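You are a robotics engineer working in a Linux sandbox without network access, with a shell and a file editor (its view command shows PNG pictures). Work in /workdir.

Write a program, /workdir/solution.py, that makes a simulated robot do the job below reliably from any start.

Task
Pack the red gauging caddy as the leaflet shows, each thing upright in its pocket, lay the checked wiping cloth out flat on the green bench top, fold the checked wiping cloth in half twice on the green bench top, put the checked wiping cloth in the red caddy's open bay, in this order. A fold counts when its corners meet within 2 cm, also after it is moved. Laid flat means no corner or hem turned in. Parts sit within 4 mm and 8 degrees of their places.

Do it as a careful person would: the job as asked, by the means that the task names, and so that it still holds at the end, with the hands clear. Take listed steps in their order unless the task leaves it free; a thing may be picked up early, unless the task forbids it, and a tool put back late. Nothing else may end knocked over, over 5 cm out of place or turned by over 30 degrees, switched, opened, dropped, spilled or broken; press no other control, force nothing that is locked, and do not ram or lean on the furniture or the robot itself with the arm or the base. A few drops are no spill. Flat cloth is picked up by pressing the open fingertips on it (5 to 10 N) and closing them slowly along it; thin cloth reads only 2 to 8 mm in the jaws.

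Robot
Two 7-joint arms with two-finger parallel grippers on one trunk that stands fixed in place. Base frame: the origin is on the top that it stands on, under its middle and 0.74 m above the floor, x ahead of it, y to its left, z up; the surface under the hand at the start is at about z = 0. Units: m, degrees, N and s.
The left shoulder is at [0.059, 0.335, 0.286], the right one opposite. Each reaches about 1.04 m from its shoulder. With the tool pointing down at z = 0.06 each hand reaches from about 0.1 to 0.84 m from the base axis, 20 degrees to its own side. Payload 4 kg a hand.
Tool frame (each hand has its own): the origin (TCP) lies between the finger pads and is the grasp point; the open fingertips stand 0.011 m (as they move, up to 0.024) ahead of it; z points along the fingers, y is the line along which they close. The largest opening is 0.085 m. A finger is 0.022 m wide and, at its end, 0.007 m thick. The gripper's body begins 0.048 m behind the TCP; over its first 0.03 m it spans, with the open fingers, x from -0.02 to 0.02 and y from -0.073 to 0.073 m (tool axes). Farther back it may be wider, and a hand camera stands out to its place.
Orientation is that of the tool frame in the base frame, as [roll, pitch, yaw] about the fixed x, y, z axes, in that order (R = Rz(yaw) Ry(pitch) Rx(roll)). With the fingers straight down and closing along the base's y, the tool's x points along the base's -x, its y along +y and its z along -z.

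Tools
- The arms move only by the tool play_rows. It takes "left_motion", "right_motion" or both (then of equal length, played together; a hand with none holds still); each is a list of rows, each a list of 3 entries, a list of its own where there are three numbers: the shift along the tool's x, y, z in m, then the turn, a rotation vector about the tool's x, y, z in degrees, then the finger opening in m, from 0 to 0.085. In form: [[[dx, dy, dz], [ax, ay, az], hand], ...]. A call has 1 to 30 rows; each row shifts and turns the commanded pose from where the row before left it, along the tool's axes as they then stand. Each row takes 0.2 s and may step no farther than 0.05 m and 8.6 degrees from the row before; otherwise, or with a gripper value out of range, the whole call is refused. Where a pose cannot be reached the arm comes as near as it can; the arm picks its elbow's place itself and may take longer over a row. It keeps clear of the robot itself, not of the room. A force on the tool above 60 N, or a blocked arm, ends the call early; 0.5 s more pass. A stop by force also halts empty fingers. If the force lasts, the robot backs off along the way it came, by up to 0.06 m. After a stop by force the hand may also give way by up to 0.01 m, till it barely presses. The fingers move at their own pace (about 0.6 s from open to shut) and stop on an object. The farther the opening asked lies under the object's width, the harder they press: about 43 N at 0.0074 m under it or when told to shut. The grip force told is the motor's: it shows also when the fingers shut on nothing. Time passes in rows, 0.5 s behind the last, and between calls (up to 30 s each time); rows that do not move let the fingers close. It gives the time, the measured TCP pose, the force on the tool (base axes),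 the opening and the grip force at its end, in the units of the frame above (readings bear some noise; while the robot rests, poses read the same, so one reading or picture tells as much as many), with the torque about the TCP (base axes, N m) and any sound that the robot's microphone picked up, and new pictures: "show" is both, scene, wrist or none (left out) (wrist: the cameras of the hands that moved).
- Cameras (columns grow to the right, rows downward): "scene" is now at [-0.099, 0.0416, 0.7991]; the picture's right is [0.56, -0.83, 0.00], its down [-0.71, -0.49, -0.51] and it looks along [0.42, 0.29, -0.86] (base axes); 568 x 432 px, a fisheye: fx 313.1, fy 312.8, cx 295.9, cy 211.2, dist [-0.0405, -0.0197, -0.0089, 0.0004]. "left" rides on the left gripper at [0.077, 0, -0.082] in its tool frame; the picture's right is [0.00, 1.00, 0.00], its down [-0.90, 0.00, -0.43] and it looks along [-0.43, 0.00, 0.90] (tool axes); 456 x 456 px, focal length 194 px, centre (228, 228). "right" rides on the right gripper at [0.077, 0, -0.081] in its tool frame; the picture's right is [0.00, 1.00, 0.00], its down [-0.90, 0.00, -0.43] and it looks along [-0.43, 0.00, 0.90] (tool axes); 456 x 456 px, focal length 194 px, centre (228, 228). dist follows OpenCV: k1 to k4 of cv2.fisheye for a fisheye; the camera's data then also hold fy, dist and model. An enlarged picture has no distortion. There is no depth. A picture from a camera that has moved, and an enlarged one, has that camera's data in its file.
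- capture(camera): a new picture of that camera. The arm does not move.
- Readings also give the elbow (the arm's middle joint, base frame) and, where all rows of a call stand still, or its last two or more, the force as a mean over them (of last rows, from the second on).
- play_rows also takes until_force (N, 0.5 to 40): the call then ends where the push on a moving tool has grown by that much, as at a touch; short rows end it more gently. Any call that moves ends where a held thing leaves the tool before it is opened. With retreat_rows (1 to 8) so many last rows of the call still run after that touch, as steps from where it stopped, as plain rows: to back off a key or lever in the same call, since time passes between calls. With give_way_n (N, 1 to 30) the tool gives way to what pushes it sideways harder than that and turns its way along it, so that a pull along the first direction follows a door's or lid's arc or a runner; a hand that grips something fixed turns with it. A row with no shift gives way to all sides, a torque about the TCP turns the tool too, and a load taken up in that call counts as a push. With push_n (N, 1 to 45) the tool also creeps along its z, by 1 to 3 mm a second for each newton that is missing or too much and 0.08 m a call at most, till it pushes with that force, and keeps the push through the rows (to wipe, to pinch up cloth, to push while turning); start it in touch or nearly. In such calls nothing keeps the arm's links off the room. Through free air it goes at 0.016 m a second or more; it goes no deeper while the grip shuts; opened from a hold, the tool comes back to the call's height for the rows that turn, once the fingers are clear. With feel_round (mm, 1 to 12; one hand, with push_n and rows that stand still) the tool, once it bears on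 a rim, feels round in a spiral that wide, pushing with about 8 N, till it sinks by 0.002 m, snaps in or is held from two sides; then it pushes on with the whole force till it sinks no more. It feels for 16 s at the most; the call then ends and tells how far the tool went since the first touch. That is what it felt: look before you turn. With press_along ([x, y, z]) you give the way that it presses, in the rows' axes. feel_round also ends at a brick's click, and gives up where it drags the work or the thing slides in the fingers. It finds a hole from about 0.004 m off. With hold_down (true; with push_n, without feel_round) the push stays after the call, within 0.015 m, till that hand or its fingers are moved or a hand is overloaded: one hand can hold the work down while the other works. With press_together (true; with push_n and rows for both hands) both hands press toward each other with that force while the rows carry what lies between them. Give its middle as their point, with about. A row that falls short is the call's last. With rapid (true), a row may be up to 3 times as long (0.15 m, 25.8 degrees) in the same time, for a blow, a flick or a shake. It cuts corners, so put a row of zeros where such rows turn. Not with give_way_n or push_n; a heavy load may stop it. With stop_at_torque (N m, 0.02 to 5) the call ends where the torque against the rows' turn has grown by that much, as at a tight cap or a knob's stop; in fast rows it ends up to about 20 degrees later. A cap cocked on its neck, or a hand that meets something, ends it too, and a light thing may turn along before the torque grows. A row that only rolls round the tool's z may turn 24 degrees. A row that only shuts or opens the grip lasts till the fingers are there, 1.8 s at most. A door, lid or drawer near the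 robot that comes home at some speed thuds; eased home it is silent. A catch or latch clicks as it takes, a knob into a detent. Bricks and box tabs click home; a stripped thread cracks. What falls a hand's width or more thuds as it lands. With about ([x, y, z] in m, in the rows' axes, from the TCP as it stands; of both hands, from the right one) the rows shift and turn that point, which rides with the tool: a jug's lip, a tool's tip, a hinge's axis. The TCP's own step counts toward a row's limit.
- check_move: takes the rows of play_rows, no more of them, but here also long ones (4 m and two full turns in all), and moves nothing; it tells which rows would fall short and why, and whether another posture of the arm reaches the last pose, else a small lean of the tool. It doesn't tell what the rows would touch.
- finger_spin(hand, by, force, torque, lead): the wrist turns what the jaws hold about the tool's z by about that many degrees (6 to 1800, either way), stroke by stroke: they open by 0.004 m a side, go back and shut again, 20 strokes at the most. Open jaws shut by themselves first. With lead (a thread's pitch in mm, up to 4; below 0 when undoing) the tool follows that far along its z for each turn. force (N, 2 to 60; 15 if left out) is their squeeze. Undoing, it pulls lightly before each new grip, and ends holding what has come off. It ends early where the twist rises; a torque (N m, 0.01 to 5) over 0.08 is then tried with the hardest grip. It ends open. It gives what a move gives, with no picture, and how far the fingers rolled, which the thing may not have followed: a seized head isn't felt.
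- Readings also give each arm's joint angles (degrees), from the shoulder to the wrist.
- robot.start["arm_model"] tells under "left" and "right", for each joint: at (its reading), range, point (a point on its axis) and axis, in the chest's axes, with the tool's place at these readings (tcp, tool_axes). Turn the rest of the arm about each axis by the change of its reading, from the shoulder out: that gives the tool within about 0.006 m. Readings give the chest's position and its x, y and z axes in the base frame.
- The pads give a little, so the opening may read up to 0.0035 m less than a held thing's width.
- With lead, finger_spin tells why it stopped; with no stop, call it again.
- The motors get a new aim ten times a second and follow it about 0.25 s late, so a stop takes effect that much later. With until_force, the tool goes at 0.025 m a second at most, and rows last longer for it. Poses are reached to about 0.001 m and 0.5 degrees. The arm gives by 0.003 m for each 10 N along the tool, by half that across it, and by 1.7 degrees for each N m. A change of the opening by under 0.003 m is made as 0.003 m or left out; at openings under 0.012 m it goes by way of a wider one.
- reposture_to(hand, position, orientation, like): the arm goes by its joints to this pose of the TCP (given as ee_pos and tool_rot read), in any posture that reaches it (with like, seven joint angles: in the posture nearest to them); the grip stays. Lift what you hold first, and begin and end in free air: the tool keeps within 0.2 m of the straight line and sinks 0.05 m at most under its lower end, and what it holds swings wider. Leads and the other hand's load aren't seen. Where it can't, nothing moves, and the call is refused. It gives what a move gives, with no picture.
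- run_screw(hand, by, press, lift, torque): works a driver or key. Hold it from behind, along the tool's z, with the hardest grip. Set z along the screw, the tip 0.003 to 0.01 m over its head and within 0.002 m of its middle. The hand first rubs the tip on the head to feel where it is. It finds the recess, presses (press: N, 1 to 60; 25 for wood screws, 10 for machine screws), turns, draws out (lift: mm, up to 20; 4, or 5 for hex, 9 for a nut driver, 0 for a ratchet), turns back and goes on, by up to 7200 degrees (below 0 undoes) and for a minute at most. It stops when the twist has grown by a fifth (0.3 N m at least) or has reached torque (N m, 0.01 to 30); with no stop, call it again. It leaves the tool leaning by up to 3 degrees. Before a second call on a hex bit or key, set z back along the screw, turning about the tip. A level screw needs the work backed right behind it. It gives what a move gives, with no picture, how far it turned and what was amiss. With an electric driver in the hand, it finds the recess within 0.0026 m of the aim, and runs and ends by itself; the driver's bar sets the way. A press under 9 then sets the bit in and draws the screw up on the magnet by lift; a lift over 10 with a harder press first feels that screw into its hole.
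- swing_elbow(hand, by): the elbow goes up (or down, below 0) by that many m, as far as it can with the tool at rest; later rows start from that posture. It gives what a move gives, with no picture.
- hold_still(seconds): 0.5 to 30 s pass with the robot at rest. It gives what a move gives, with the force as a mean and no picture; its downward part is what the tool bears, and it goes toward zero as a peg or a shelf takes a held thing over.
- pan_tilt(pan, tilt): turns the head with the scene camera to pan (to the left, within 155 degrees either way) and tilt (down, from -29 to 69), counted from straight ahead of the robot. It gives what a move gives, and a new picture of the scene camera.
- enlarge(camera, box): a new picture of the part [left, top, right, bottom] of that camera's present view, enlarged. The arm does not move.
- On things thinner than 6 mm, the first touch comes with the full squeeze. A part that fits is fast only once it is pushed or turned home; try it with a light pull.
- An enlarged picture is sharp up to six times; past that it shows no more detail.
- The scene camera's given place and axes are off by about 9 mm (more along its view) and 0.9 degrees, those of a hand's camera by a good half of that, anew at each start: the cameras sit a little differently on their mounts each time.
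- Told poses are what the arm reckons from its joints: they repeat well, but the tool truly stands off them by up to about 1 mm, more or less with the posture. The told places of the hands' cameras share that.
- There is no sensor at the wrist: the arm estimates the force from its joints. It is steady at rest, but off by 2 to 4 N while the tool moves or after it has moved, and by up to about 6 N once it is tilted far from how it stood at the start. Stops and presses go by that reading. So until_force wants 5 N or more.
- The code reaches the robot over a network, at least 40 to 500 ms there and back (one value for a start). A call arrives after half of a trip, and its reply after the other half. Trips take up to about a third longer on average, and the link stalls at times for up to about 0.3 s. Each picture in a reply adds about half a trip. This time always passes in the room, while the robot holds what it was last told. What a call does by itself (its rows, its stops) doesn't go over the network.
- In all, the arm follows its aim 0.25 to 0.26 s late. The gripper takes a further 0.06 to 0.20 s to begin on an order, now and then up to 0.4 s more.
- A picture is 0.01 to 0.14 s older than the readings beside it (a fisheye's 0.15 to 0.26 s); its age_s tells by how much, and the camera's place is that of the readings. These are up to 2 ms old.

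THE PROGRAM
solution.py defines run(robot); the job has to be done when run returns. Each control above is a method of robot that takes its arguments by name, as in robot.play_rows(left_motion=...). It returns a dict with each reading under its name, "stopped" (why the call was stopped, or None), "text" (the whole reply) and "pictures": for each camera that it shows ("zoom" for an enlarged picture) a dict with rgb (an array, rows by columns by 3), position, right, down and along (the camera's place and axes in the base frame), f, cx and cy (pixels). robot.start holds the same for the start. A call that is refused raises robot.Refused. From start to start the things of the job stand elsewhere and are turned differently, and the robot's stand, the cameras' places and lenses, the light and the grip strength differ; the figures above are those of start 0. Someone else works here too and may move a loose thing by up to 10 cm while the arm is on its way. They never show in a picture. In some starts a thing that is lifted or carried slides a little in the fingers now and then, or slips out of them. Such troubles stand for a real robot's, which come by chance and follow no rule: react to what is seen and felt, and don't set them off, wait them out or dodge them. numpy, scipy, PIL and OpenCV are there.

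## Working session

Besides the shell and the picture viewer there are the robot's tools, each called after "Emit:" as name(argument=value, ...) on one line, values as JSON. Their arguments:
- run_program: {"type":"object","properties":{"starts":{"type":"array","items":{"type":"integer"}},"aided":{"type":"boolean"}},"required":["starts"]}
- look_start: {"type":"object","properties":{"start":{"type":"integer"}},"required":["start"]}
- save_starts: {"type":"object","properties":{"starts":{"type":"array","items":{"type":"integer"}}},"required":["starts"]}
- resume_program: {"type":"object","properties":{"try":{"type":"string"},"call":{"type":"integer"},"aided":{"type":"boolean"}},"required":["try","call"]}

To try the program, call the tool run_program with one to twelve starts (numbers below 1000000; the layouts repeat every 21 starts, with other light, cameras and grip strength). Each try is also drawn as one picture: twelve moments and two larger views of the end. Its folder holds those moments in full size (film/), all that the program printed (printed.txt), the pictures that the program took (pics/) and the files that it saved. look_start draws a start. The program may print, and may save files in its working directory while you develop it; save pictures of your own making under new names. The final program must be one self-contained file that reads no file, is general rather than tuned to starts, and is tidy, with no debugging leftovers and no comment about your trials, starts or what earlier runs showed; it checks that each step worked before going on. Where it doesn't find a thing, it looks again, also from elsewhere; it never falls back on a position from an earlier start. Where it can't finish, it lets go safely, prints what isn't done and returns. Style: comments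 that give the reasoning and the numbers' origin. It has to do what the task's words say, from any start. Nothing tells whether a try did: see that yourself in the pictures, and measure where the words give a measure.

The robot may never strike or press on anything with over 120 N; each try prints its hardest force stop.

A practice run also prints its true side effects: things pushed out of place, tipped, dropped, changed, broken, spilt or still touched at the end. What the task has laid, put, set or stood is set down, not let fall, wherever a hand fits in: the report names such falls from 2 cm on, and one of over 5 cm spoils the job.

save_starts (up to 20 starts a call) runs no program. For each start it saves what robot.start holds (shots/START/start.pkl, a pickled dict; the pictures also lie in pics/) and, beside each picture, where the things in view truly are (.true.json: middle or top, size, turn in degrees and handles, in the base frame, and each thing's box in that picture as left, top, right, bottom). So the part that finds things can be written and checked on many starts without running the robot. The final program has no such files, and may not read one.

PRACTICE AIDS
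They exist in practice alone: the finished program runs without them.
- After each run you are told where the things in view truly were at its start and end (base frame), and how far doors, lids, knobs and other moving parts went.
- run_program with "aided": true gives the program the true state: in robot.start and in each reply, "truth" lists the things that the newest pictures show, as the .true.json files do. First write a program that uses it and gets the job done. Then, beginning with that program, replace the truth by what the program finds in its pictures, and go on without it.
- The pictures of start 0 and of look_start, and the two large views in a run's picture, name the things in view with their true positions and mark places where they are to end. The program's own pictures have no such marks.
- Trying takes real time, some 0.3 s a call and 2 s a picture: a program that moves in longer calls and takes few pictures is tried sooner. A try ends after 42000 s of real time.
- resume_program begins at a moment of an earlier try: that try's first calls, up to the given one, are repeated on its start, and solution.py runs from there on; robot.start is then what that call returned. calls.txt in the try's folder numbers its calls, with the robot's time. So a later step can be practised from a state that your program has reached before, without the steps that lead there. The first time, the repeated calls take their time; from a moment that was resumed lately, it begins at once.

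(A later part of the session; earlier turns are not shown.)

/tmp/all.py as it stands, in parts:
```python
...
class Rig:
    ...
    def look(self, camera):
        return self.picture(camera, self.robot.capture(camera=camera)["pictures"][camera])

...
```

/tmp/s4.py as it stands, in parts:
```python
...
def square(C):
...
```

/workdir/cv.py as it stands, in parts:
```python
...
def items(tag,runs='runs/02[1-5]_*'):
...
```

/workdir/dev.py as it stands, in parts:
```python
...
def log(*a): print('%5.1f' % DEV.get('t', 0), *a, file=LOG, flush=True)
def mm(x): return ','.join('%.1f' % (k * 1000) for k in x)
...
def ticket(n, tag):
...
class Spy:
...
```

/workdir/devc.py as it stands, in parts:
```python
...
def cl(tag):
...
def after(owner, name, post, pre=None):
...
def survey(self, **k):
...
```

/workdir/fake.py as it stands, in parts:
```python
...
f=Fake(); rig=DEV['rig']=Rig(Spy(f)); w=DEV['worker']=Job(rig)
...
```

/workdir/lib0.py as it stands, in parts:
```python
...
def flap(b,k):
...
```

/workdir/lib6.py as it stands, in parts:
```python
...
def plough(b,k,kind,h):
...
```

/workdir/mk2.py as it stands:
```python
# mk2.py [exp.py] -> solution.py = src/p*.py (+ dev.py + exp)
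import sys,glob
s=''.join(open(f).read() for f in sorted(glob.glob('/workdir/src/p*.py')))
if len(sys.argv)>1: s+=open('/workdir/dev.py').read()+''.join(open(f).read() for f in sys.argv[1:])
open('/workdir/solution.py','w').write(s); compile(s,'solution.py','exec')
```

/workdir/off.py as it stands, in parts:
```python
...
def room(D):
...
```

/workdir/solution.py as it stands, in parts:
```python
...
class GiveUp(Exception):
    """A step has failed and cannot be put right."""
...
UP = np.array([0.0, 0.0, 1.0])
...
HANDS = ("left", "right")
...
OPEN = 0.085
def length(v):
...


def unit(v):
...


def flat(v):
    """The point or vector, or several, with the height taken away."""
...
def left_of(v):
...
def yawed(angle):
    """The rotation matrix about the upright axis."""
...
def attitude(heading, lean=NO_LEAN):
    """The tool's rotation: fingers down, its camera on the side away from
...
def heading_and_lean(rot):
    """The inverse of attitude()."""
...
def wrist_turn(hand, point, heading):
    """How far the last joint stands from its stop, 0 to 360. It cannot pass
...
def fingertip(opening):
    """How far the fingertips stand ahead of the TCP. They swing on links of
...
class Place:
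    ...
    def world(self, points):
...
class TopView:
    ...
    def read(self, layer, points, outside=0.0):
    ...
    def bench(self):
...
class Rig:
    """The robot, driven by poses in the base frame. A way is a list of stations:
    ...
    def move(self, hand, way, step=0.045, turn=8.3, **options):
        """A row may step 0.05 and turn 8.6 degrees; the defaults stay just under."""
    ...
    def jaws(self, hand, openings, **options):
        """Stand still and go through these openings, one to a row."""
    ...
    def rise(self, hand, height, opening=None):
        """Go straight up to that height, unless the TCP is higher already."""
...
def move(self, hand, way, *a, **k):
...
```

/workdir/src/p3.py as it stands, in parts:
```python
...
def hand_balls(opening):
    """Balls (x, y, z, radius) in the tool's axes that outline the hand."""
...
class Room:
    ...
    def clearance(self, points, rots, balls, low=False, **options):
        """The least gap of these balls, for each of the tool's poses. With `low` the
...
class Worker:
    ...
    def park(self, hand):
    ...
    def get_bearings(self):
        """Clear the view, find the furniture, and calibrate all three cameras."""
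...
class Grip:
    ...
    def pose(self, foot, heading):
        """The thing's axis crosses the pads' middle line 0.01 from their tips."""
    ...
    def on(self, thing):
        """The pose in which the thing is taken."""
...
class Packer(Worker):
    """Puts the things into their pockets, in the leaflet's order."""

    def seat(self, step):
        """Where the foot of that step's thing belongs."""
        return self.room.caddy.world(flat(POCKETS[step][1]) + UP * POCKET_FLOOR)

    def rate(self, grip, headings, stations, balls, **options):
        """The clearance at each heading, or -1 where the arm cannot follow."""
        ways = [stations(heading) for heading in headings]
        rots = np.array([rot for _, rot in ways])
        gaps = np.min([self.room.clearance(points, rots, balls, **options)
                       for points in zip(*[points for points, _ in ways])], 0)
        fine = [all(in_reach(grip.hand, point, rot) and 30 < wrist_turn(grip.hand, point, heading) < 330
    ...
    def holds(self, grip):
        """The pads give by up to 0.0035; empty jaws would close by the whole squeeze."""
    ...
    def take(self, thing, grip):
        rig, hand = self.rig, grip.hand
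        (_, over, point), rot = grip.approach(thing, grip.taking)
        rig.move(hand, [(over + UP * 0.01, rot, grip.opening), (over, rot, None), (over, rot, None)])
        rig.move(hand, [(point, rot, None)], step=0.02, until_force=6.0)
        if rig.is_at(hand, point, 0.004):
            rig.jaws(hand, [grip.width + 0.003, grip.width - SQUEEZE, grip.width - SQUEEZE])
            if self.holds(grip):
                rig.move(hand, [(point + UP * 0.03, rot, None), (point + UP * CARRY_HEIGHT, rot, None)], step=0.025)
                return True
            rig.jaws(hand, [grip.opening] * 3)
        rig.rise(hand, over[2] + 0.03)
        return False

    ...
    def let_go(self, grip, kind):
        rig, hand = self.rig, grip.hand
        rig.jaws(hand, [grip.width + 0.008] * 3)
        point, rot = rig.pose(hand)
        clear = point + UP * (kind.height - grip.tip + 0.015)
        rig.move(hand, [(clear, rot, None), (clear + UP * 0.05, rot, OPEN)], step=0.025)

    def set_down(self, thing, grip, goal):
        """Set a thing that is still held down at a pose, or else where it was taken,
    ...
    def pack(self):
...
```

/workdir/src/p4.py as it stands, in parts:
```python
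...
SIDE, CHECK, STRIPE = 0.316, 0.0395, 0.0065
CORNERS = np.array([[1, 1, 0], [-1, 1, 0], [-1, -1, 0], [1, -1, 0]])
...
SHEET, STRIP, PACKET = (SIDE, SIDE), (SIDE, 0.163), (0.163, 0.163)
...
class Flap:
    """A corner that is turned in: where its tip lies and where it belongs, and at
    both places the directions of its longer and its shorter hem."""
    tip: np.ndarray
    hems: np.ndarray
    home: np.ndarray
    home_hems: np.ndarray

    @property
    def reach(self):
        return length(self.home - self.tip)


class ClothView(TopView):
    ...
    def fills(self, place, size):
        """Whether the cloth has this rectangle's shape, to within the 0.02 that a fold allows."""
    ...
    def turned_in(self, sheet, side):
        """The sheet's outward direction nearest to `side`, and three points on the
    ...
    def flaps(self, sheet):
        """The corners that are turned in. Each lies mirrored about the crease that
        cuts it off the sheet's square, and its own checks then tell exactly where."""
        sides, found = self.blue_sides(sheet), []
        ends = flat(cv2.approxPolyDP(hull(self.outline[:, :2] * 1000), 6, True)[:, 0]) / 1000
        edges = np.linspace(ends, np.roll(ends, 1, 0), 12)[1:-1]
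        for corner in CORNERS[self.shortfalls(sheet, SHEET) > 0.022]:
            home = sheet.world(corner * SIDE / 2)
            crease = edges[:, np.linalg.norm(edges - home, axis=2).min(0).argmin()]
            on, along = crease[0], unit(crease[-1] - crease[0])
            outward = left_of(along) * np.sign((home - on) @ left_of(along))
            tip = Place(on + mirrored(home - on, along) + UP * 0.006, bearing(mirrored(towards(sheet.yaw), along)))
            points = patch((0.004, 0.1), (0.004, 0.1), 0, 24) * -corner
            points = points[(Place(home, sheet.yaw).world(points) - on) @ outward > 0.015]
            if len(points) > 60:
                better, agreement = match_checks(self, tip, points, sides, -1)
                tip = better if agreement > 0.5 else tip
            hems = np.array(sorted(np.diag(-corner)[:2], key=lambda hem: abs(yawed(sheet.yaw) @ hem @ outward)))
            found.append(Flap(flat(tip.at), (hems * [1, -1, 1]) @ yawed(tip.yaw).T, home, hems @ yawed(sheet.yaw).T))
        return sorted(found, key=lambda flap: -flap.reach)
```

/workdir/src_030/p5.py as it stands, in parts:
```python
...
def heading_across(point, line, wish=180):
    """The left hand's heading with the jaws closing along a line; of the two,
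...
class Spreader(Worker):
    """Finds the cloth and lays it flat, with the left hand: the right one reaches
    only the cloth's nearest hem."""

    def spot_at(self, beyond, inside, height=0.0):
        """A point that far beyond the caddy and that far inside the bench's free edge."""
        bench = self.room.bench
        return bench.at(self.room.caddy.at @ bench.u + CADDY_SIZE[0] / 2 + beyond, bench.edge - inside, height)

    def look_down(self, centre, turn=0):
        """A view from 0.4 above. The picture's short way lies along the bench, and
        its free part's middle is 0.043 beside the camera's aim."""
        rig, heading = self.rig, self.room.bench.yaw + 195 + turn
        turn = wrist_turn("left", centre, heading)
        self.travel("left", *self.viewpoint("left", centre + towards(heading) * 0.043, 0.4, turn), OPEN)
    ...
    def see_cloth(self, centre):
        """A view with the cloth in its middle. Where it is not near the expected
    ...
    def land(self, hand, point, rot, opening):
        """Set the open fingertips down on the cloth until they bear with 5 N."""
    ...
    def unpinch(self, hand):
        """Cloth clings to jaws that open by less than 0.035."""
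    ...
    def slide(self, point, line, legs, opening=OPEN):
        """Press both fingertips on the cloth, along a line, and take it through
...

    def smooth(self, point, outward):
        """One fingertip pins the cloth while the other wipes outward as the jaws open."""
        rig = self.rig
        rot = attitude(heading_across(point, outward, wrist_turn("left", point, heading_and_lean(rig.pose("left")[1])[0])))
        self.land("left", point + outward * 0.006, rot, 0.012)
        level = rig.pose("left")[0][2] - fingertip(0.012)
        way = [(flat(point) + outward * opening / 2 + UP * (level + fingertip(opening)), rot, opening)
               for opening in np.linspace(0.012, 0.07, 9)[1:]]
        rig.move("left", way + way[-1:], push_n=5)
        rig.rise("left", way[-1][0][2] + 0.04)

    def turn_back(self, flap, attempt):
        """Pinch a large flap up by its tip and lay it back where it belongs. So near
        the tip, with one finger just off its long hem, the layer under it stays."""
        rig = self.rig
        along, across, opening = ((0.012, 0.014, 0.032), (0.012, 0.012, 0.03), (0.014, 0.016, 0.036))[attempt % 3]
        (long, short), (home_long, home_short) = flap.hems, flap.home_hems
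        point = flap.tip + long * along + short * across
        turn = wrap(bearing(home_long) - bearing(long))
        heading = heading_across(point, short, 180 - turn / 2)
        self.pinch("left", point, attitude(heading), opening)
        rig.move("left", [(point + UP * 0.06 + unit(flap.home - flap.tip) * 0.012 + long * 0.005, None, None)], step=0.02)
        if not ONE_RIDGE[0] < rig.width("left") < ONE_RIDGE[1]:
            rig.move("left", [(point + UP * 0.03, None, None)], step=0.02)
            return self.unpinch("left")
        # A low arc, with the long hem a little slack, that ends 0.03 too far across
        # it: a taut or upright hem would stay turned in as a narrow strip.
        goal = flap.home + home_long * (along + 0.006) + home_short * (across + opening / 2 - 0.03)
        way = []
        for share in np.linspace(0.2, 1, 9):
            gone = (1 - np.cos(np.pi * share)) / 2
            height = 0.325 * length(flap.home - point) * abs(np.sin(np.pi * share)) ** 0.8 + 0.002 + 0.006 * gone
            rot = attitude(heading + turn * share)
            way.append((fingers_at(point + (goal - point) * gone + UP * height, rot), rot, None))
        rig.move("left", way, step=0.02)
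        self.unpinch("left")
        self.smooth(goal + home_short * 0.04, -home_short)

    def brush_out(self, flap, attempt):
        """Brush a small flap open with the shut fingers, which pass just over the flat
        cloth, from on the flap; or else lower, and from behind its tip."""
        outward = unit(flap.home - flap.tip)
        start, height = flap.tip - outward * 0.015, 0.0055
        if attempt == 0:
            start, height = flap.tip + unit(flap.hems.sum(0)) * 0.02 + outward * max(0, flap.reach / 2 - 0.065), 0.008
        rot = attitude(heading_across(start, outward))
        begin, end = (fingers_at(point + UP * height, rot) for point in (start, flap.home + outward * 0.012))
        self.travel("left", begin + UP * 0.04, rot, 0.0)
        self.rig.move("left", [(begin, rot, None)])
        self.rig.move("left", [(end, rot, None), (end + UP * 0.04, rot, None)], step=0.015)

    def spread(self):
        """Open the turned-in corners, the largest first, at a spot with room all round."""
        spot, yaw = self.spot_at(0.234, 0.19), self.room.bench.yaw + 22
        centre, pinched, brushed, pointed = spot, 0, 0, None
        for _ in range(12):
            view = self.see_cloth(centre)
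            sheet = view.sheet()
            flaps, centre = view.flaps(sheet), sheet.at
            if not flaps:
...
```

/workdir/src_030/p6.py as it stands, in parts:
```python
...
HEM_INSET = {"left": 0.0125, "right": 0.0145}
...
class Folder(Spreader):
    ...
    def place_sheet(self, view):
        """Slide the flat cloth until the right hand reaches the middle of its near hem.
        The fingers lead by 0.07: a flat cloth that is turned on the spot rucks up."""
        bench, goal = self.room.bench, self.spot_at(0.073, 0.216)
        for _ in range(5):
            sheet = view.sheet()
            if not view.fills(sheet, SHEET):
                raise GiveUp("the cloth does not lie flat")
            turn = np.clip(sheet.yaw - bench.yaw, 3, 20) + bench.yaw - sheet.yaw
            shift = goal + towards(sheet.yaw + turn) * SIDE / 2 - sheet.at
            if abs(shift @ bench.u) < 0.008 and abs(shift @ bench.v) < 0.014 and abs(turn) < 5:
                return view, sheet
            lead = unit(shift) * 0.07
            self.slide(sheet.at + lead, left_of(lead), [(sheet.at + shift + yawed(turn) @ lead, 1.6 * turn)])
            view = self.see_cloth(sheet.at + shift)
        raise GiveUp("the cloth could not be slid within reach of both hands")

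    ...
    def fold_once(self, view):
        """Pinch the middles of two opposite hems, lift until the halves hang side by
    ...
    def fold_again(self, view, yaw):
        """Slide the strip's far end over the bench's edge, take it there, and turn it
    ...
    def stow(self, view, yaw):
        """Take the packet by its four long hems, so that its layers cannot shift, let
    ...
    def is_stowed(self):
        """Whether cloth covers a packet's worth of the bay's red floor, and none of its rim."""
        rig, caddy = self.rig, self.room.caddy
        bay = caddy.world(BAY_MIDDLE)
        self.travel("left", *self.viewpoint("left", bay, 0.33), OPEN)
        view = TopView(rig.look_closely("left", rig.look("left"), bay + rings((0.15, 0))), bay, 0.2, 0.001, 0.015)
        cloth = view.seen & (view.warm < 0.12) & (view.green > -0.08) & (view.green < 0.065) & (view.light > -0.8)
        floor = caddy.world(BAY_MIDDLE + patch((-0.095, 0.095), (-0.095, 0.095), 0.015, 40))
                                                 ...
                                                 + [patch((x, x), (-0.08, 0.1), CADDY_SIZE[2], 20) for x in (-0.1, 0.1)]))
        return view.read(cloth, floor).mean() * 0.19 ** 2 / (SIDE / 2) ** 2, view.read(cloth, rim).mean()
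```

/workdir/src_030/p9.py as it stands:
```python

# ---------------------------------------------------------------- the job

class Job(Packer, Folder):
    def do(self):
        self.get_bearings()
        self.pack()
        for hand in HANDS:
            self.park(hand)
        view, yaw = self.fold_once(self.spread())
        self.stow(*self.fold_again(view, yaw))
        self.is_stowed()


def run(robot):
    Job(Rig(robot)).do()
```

View /tmp/a.png

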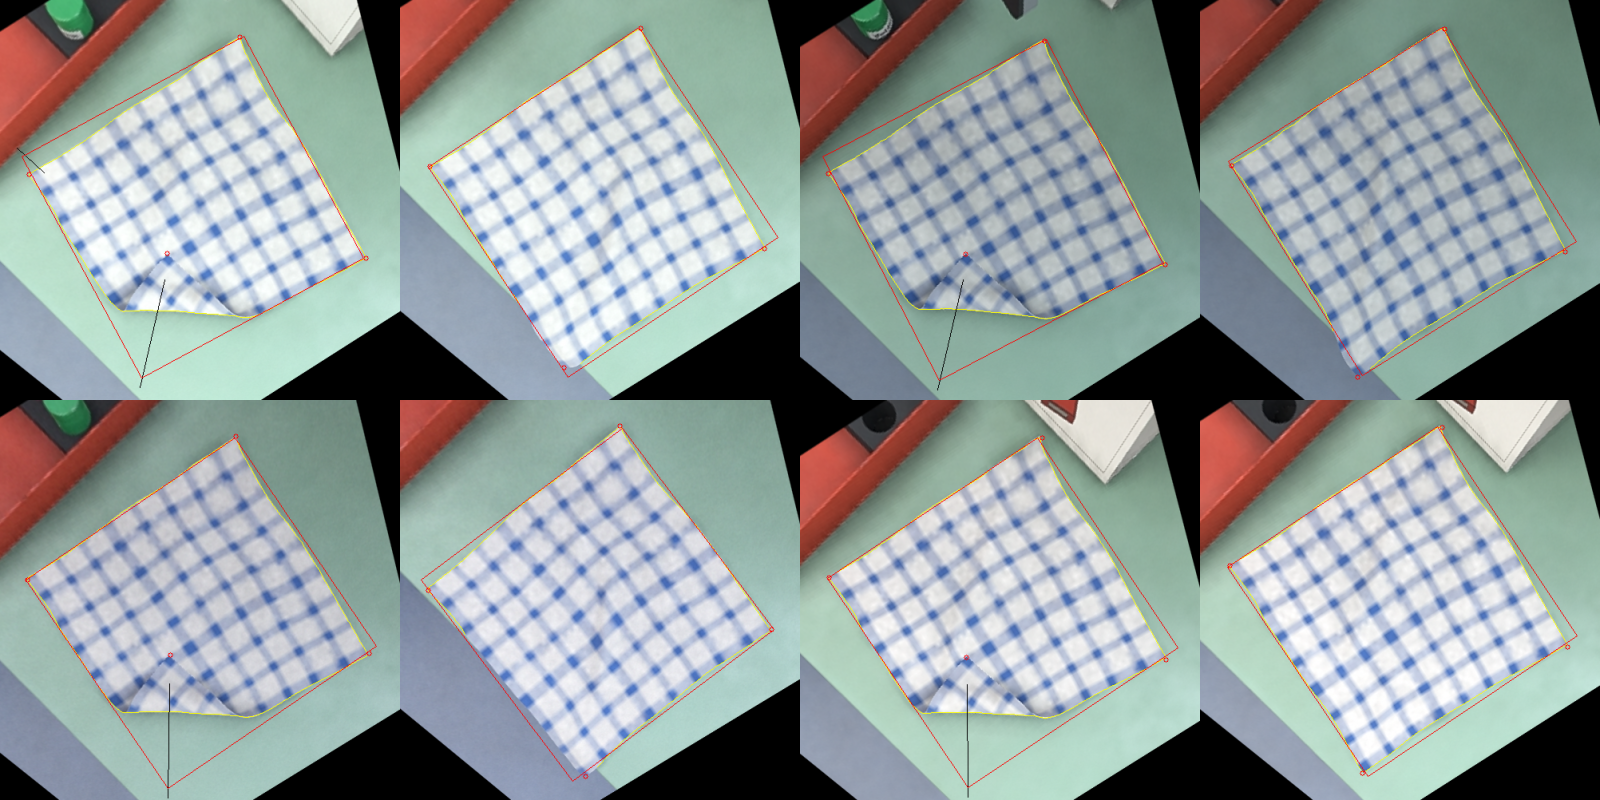

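```bash
cd /workdir && cp -r src src_034 && python - <<'E'
s=open('src/p4.py').read()
s=s.replace('''    both places the directions of its longer and its shorter hem."""
    tip: np.ndarray
    hems: np.ndarray
    home: np.ndarray
    home_hems: np.ndarray
''','''    both places the directions of its longer and its shorter hem."""
    tip: np.ndarray
    hems: np.ndarray
    home: np.ndarray
    home_hems: np.ndarray
    outward: np.ndarray  # square to its crease
''')
s=s.replace('''            found.append(Flap(flat(tip.at), (hems * [1, -1, 1]) @ yawed(tip.yaw).T, home, hems @ yawed(sheet.yaw).T))''',
'''            found.append(Flap(flat(tip.at), (hems * [1, -1, 1]) @ yawed(tip.yaw).T,
                              home, hems @ yawed(sheet.yaw).T, outward))''')
open('src/p4.py','w').write(s)

s=open('src/p5.py').read()
s=s.replace('''    only the cloth's nearest hem."""

''','''    only the cloth's nearest hem."""

    turned = None  # the large flap that was laid back last

''')
a=s.index('    def smooth('); b=s.index('    def turn_back(')
s=s[:a]+'''    def smooth(self, point, outward, opening):
        """One fingertip pins the cloth while the other wipes outward as the jaws open.
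        The hand turns round if its camera would come near something."""
        rig = self.rig
        heading = heading_across(point, outward, wrist_turn("left", point, heading_and_lean(rig.pose("left")[1])[0]))
        rot = max(attitude(heading), attitude(heading + 180), key=lambda rot: min(0.008, self.room.clearance(
            [point + outward * opening / 2 + UP * 0.02], rot[None], hand_balls(opening), low=True)[0]))
        self.land("left", point + outward * 0.006, rot, 0.012)
        level = rig.pose("left")[0][2] - fingertip(0.012)
        way = [(flat(point) + outward * width / 2 + UP * (level + fingertip(width)), rot, width)
               for width in np.linspace(0.012, opening, 9)[1:]]
        rig.move("left", way + way[-1:], push_n=5)
        rig.rise("left", way[-1][0][2] + 0.04)

'''+s[b:]
s=s.replace("self.smooth(goal + home_short * 0.04, -home_short)","self.smooth(goal + home_short * 0.04, -home_short, 0.07)")
s=s.replace('''        outward = unit(flap.home - flap.tip)
        start, height = flap.tip - outward * 0.015, 0.0055''','''        outward = flap.outward
        start, height = flap.tip - outward * 0.015, 0.0055''')
s=s.replace("for point in (start, flap.home + outward * 0.012))","for point in (start, flap.tip + outward * (flap.reach + 0.012)))")
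a=s.index('    def spread(')
s=s[:a]+'''    def plough(self, outward, edge):
        """Wipe open a hem that is turned in, from its narrow end on. The strip is about
        as wide as what the cloth lacks, and the fingers come down just inside it."""
        for point, lack in sorted(edge, key=lambda station: station[1]):
            self.smooth(point - outward * (max(lack, 0.02) + 0.02), outward, OPEN)

    def spread(self):
        """Open the turned-in corners, the largest first, at a spot with room all round.
        A large one drags the cloth by some 0.06 as it opens, so it starts farther off."""
        centre, yaw, pinched, brushed = self.spot_at(0.234, 0.19), self.room.bench.yaw + 22, 0, 0
        for _ in range(14):
            view = self.see_cloth(centre)
            sheet = view.sheet()
            flaps, centre = view.flaps(sheet), sheet.at
            large = any(flap.reach > 0.19 for flap in flaps)
            hem = view.turned_in(sheet, -self.turned.home_hems[1]) if self.turned else None
            # A flat cloth lacks up to 0.009 there, as it is not quite square.
            hem_in = hem is not None and hem[1][1][1] > 0.013
            if not flaps and not hem_in:
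                break
            spot, within = (self.spot_at(0.234, 0.19), 0.02) if large else (self.spot_at(0.224, 0.23), 0.04)
            if length(sheet.at - spot) > within or large and abs(yaw - sheet.yaw) > 6:
                # The fingers press along the diagonal without flaps. The cloth lags in a turn.
                lag = np.clip(0.4 * (yaw - sheet.yaw), -6, 6)
                line = left_of(unit(flaps[0].home - sheet.at)) if flaps else hem[0]
                self.slide(sheet.at, line, [(spot, (yaw - sheet.yaw + lag) * large)])
                centre = spot
            elif large:
                self.turn_back(flaps[0], pinched)
                pinched, self.turned = pinched + 1, flaps[0]
            elif hem_in:
                self.plough(*hem)
            else:
                self.brush_out(flaps[0], brushed)
                brushed += 1
        else:
            raise GiveUp("the cloth does not lie flat")
        if pinched:
            # The crease has left wrinkles at its pointed end; a short tow draws them out.
            pointed = self.turned.home + self.turned.home_hems[0] * SIDE
            corner = min(sheet.world(CORNERS * SIDE / 2), key=lambda corner: length(corner - pointed))
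            outward = unit(corner - sheet.at)
            self.slide(corner - outward * 0.056, left_of(outward), [(corner - outward * 0.031, 0)], 0.04)
            view = self.see_cloth(sheet.at)
        return view
'''
open('src/p5.py','w').write(s)

s=open('src/p6.py').read()
s=s.replace('''        for _ in range(5):
            sheet = view.sheet()
            if not view.fills(sheet, SHEET):
                raise GiveUp("the cloth does not lie flat")
            turn =''','''        for _ in range(7):
            sheet = view.sheet()
            if not view.fills(sheet, SHEET):
                view = self.spread()
                continue
            turn =''')
s=s.replace('raise GiveUp("the cloth could not be slid within reach of both hands")','raise GiveUp("the cloth could not be laid flat within reach of both hands")')
s=s.replace('''        return view.read(cloth, floor).mean() * 0.19 ** 2 / (SIDE / 2) ** 2, view.read(cloth, rim).mean()''',
'''        return view.read(cloth, floor).mean() * 0.19 ** 2 > 0.8 * (SIDE / 2) ** 2 and view.read(cloth, rim).mean() < 0.2''')
open('src/p6.py','w').write(s)

s=open('src/p3.py').read()
s=s.replace('''    """Puts the things into their pockets, in the leaflet's order."""

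''','''    """Puts the things into their pockets, in the leaflet's order."""

    held = None  # the thing that is in a hand, and the grip on it

''')
s=s.replace('''            if self.holds(grip):
                rig.move(hand, [(point + UP * 0.03''','''            if self.holds(grip):
                self.held = (thing, grip)
                rig.move(hand, [(point + UP * 0.03''')
s=s.replace('''        rig.jaws(hand, [grip.width + 0.008] * 3)
        point, rot = rig.pose(hand)
        clear''','''        rig.jaws(hand, [grip.width + 0.008] * 3)
        self.held = None
        point, rot = rig.pose(hand)
        clear''')
open('src/p3.py','w').write(s)

open('src/p9.py','w').write('''

# ---------------------------------------------------------------- the job

class Job(Packer, Folder):
    """The task's steps in their order; each is checked before the next begins."""

    def __init__(self, rig):
        super().__init__(rig)
        self.to_do = ["pack the caddy", "lay the cloth flat", "fold the cloth twice", "put the cloth in the bay"]

    def do(self):
        self.get_bearings()
        self.pack()
        self.to_do.pop(0)
        self.park("right")
        view = self.spread()
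        self.to_do.pop(0)
        view, yaw = self.fold_again(*self.fold_once(view))
        self.to_do.pop(0)
        self.stow(view, yaw)
        if not self.is_stowed():
            raise GiveUp("the folded cloth does not lie flat in the bay")
        self.to_do.pop(0)

    def finish(self):
        """Set down whatever a hand still holds, and take both hands away."""
        rig = self.rig
        if self.held:
            thing, grip = self.held
            self.set_down(thing, grip, grip.on(thing))
        pinching = [hand for hand in HANDS if rig.asked[hand] == 0 and rig.width(hand) > 0.001]
        for hand in pinching:
            point = rig.pose(hand)[0]
            rig.move(hand, [(flat(point) + UP * min(point[2], 0.045), None, None)], step=0.02, until_force=6.0)
        for hand in pinching:
            self.unpinch(hand)
        if self.room and self.room.caddy:
            for hand in HANDS:
                self.park(hand)


def run(robot):
    job = Job(Rig(robot))
    for part in (job.do, job.finish):
        try:
            part()
        except Exception as trouble:  # whatever it is, the hands must still let go
            print("Stopped: %s." % trouble)
    print("Not done: %s." % "; ".join(job.to_do) if job.to_do else "The job is done.")
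''')
E
grep -n "park" runs/029_start79/solution.py 2>/dev/null | tail -5; ls runs/029_start79 | head; cat fake.py | head -60
```

```text
1752:                self.park("right")
1778:        self.park("right")
1899:            self.park(hand)
2083:        w.park('right'); w.park('left')
2085:        w.stow(*w.fold_again(view, yaw)); w.is_stowed(); w.park('left'); log('DONE')
calls.txt
data.jsonl
film
film.png
log.txt
p005_scene.png
p006_scene.png
p007_sceneZ.png
p009_right.png
p010_rightZ.png
# dry run of the cloth code on a kinematic fake with a drawn cloth
import sys,os
os.makedirs('/tmp/fk',exist_ok=True); src=open('/workdir/solution.py').read(); os.chdir('/tmp/fk'); exec(src)
class Fake:
    class Refused(Exception): pass
    def __init__(s):
        s.P={'left':[np.array([.43,.55,.25]),attitude(230)],'right':[np.array([.3,-.15,.5]),attitude(217)]}; s.w={'left':.085,'right':.085}; s.t=0
        s.cloth=Place(np.array([.78,.09,0])@BM,68); s.size=SHEET; s.start=s.reply()
    def reply(s,**k):
        r={'t':s.t,'stopped':None}
        for h,(p,R) in s.P.items(): r.update({h+'_ee_pos':p.tolist(),h+'_tool_rot':Rotation.from_matrix(R).as_euler('xyz',degrees=True).tolist(),h+'_grip_width':max(s.w[h],.0025),h+'_ft_force':[0,0,0],h+'_joint angles':[0]*7})
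        c=s.cloth.world(CORNERS*[*s.size,0]/2)
        r['truth']=[{'name':'cloth','own_corners':c.tolist(),'lies_open':1,'top_z':0}]; r.update(k); return r
    def play_rows(s,left_motion=None,right_motion=None,**k):
        for h,rows in(('left',left_motion),('right',right_motion)):
            if rows is None: continue
            assert 0<len(rows)<=30; json.dumps(rows); json.dumps(k)
            for sh,tu,op in rows:
                assert length(sh)<=.05 and length(tu)<=8.6 and 0<=op<=.085,(sh,tu,op)
                p,R=s.P[h]; q=p+R@sh; Q=R@Rotation.from_rotvec(tu,degrees=True).as_matrix()
                if k.get('push_n')==7:
                    a=wrap(heading_and_lean(Q)[0]-heading_and_lean(R)[0])*(.65 if s.size==SHEET else .97); s.cloth=Place(flat(q)+yawed(a)@flat(s.cloth.at-p),s.cloth.yaw+a)
                if 'until_force' in k: q[2]=max(q[2],fingers_at(UP*.001,Q,op)[2])
                d=wrist_distance(h,q,Q); wt=wrist_turn(h,q,heading_and_lean(Q)[0])
                if not .25<d<.715 or not 15<wt<345: print('REACH',DEV.get('tag'),h,uvz(q),'%.3f'%d,'%.0f'%wt)
                s.P[h]=[q,Q]; s.w[h]=op
            s.t+=.2*len(rows)/(2 if left_motion and right_motion else 1)
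        if left_motion and right_motion and left_motion[-1][2]>0:
            a,b=(flat(s.P[h][0]+s.P[h][1][:,2]*.024) for h in HANDS); y=bearing(a-b); s.cloth=Place((a+b)/2-towards(y+90)*.07,y); s.size=STRIP
        if left_motion and left_motion[0][2]==.038 and DEV['tag']=='fold_again': s.cloth=Place(s.cloth.world([-SIDE/4,0,0]),s.cloth.yaw); s.size=PACKET
        s.t+=.7; return s.reply()
    def reposture_to(s,hand,position,orientation,like): return s.reply()
    def check_move(s,**k): return {}
    def shot(s,cam,box):
        p,R=s.P[cam] if cam!='scene' else s.P['right']; k=456/(box[2]-box[0]); ax=np.array([[0,1,0],[-.9026,0,-.4305],[-.4305,0,.9026]])@R.T
        d=dict(position=(p+R@CAMERA_AT).tolist(),right=ax[0],down=ax[1],along=ax[2],f=194*k,cx=(228-box[0])*k,cy=(228-box[1])*k,rgb=np.zeros((456,456,3),np.uint8))
        X=Picture(d,np.eye(3),np.zeros(6)).on_level(np.dstack(np.meshgrid(np.arange(456.),np.arange(456.))),0.002)
        im=np.where((X@BM[1]<.289)[...,None],[120,150,128],[150,150,150]).astype(float); l=s.cloth.local(X)
        wave=np.cos(2*np.pi*(l[...,:2]+STRIPE)/CHECK).sum(-1)[...,None]; m=(abs(l[...,:2])<np.array(s.size)/2).all(-1)
        im[m]=(np.array([170,178,195])-wave*[25,17,4])[m]; d['rgb']=im.astype(np.uint8); return d
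    def capture(s,camera): return s.reply(pictures={camera:s.shot(camera,[0,0,456,456])})
    def enlarge(s,camera,box): return s.reply(pictures={'zoom':s.shot(camera,box)})
f=Fake(); rig=DEV['rig']=Rig(Spy(f)); w=DEV['worker']=Job(rig)
w.room=Room(Bench(45,-.24,1.24,-.42,.285),Place(np.array([.269,.375,0]),45),Place(np.array([.55,.12,0]),45))
w.room.things=[Thing(k,Place(w.seat(i),45),True) for i,(k,_,_) in enumerate(POCKETS)]
w.park('right')
DEV['tag']='spread'; h=f.cloth.world([-SIDE/2,-SIDE/2,0]); fl=Flap(h+towards(113)*.2,np.array([towards(-100),towards(170)]),h,np.array([towards(68),towards(158)]))
w.turn_back(fl,0); w.brush_out(fl,0); w.brush_out(fl,1)
try:
    view,yaw=w.fold_once(w.spread()); w.stow(*w.fold_again(view,yaw)); w.is_stowed(); w.park('left')
finally: print(open('log.txt').read())
```

```bash
cd /workdir && cat > x3.py <<'E'
import dataclasses
def run(robot):
    v = ticket(12, 'x35')
    HEM_INSET['right'] = [.010, .019, .024, .019, .024, .010, .019, .024, .019, .024, .010, .019][v]
    provoke = v in (1, 2, 3, 4)
    log('VAR', v, HEM_INSET, 'provoke', provoke)
    if provoke:
        tb = Spreader.turn_back
        Spreader.turn_back = lambda s, f, a: tb(s, dataclasses.replace(f, home=f.home + f.home_hems[1] * (.04 if v < 3 else .06)), a)
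    after(Spreader, 'plough', lambda r, s, o, e: cl('ploughed ' + mm([x for _, x in e])))
    pl = Rig.play
    def play(self, rows, **k):
        if len(rows) == 2 and not DEV.get('lifted'):
            DEV['lifted'] = True
            for a, b in ((0, 3), (3, 8)):
                pl(self, {h: r[a:b] for h, r in rows.items()}, **k); self.look('right'); log('lift picture #%d' % DEV['n'])
            rows = {h: r[8:] for h, r in rows.items()}
        return pl(self, rows, **k)
    Rig.play = play
    rig = DEV['rig'] = Rig(Spy(robot)); w = DEV['worker'] = Job(rig)
    w.pack = lambda: w.survey(first=True)
    for part in (w.do, w.finish):
        try: part()
        except GiveUp as e: log('GIVEUP', e)
        except Exception: log(traceback.format_exc())
    log('TODO', w.to_do, 'real', time.time() - T0)
E
python mk2.py devc.py x3.py && sed -i 's/towards(68),towards(158)\]))/towards(68),towards(158)]),towards(-67))/' fake.py && sed -i 's/^w.turn_back(fl,0);/w.turn_back(fl,0); w.plough(towards(245),[(h+towards(158)*k,.03) for k in (.05,.15,.25)]); w.turned=fl;/' fake.py && python fake.py 2>&1 | cut -c1-150 | grep -v "CL\|sheet\|rect\|fills" | tail -32
```

```text
 13.3   pinch left 753,73,0 w 2.5
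 49.5    NEAR left caddy -8
 52.0    NEAR left caddy 3
 70.9 == spread
 73.8 see #41 area 1.00 mid 780,89,0 edge 289.7 byaw 45.0 edge err 0.7
 73.8   flaps []
 73.8 == fold_once
 82.1   slide 776,160,0 [('778,198,0', -5)]
 86.0 see #49 area 0.97 mid 776,123,0 edge 289.7 byaw 45.0 edge err 0.7
 93.3   pinch left 915,176,0 w 2.5
 93.3   hem left sides [1 1] pinch - true middle -12.4,-1.9 hem len 316 [0 0 0 0 0 0 0]
103.2   pinch right 643,77,0 w 2.5
103.2   hem right sides [1 1] pinch - true middle 14.4,-2.0 hem len 316 [0 0 0 0 0 0 0]
112.6    NEAR right caddy 10
128.1 see #79 area 0.52 mid 781,99,0 edge 289.7 byaw 45.0 edge err 0.7
128.1 == fold_again
139.8   slide 781,99,0 [('760,100,0', 80), ('735,150,0', 80)]
142.1 see #87 area 0.48 mid 735,139,0 edge 289.7 byaw 45.0 edge err 0.7
150.7   overhang 769,291,2 w 2.5 True F [0. 0. 0.] tip 769,291,2
165.1 see #97 area 0.27 mid 732,71,0 edge 289.7 byaw 45.0 edge err 0.7
165.1 == stow
176.0   slide 732,71,0 [('710,181,0', 90), ('710,231,0', 90)]
179.1 see #105 area 0.23 mid 711,218,0 edge 289.7 byaw 45.0 edge err 0.7
187.3   overhang 734,291,4 w 2.5 True F [0. 0. 0.] tip 734,291,4
207.0 stowed False
```

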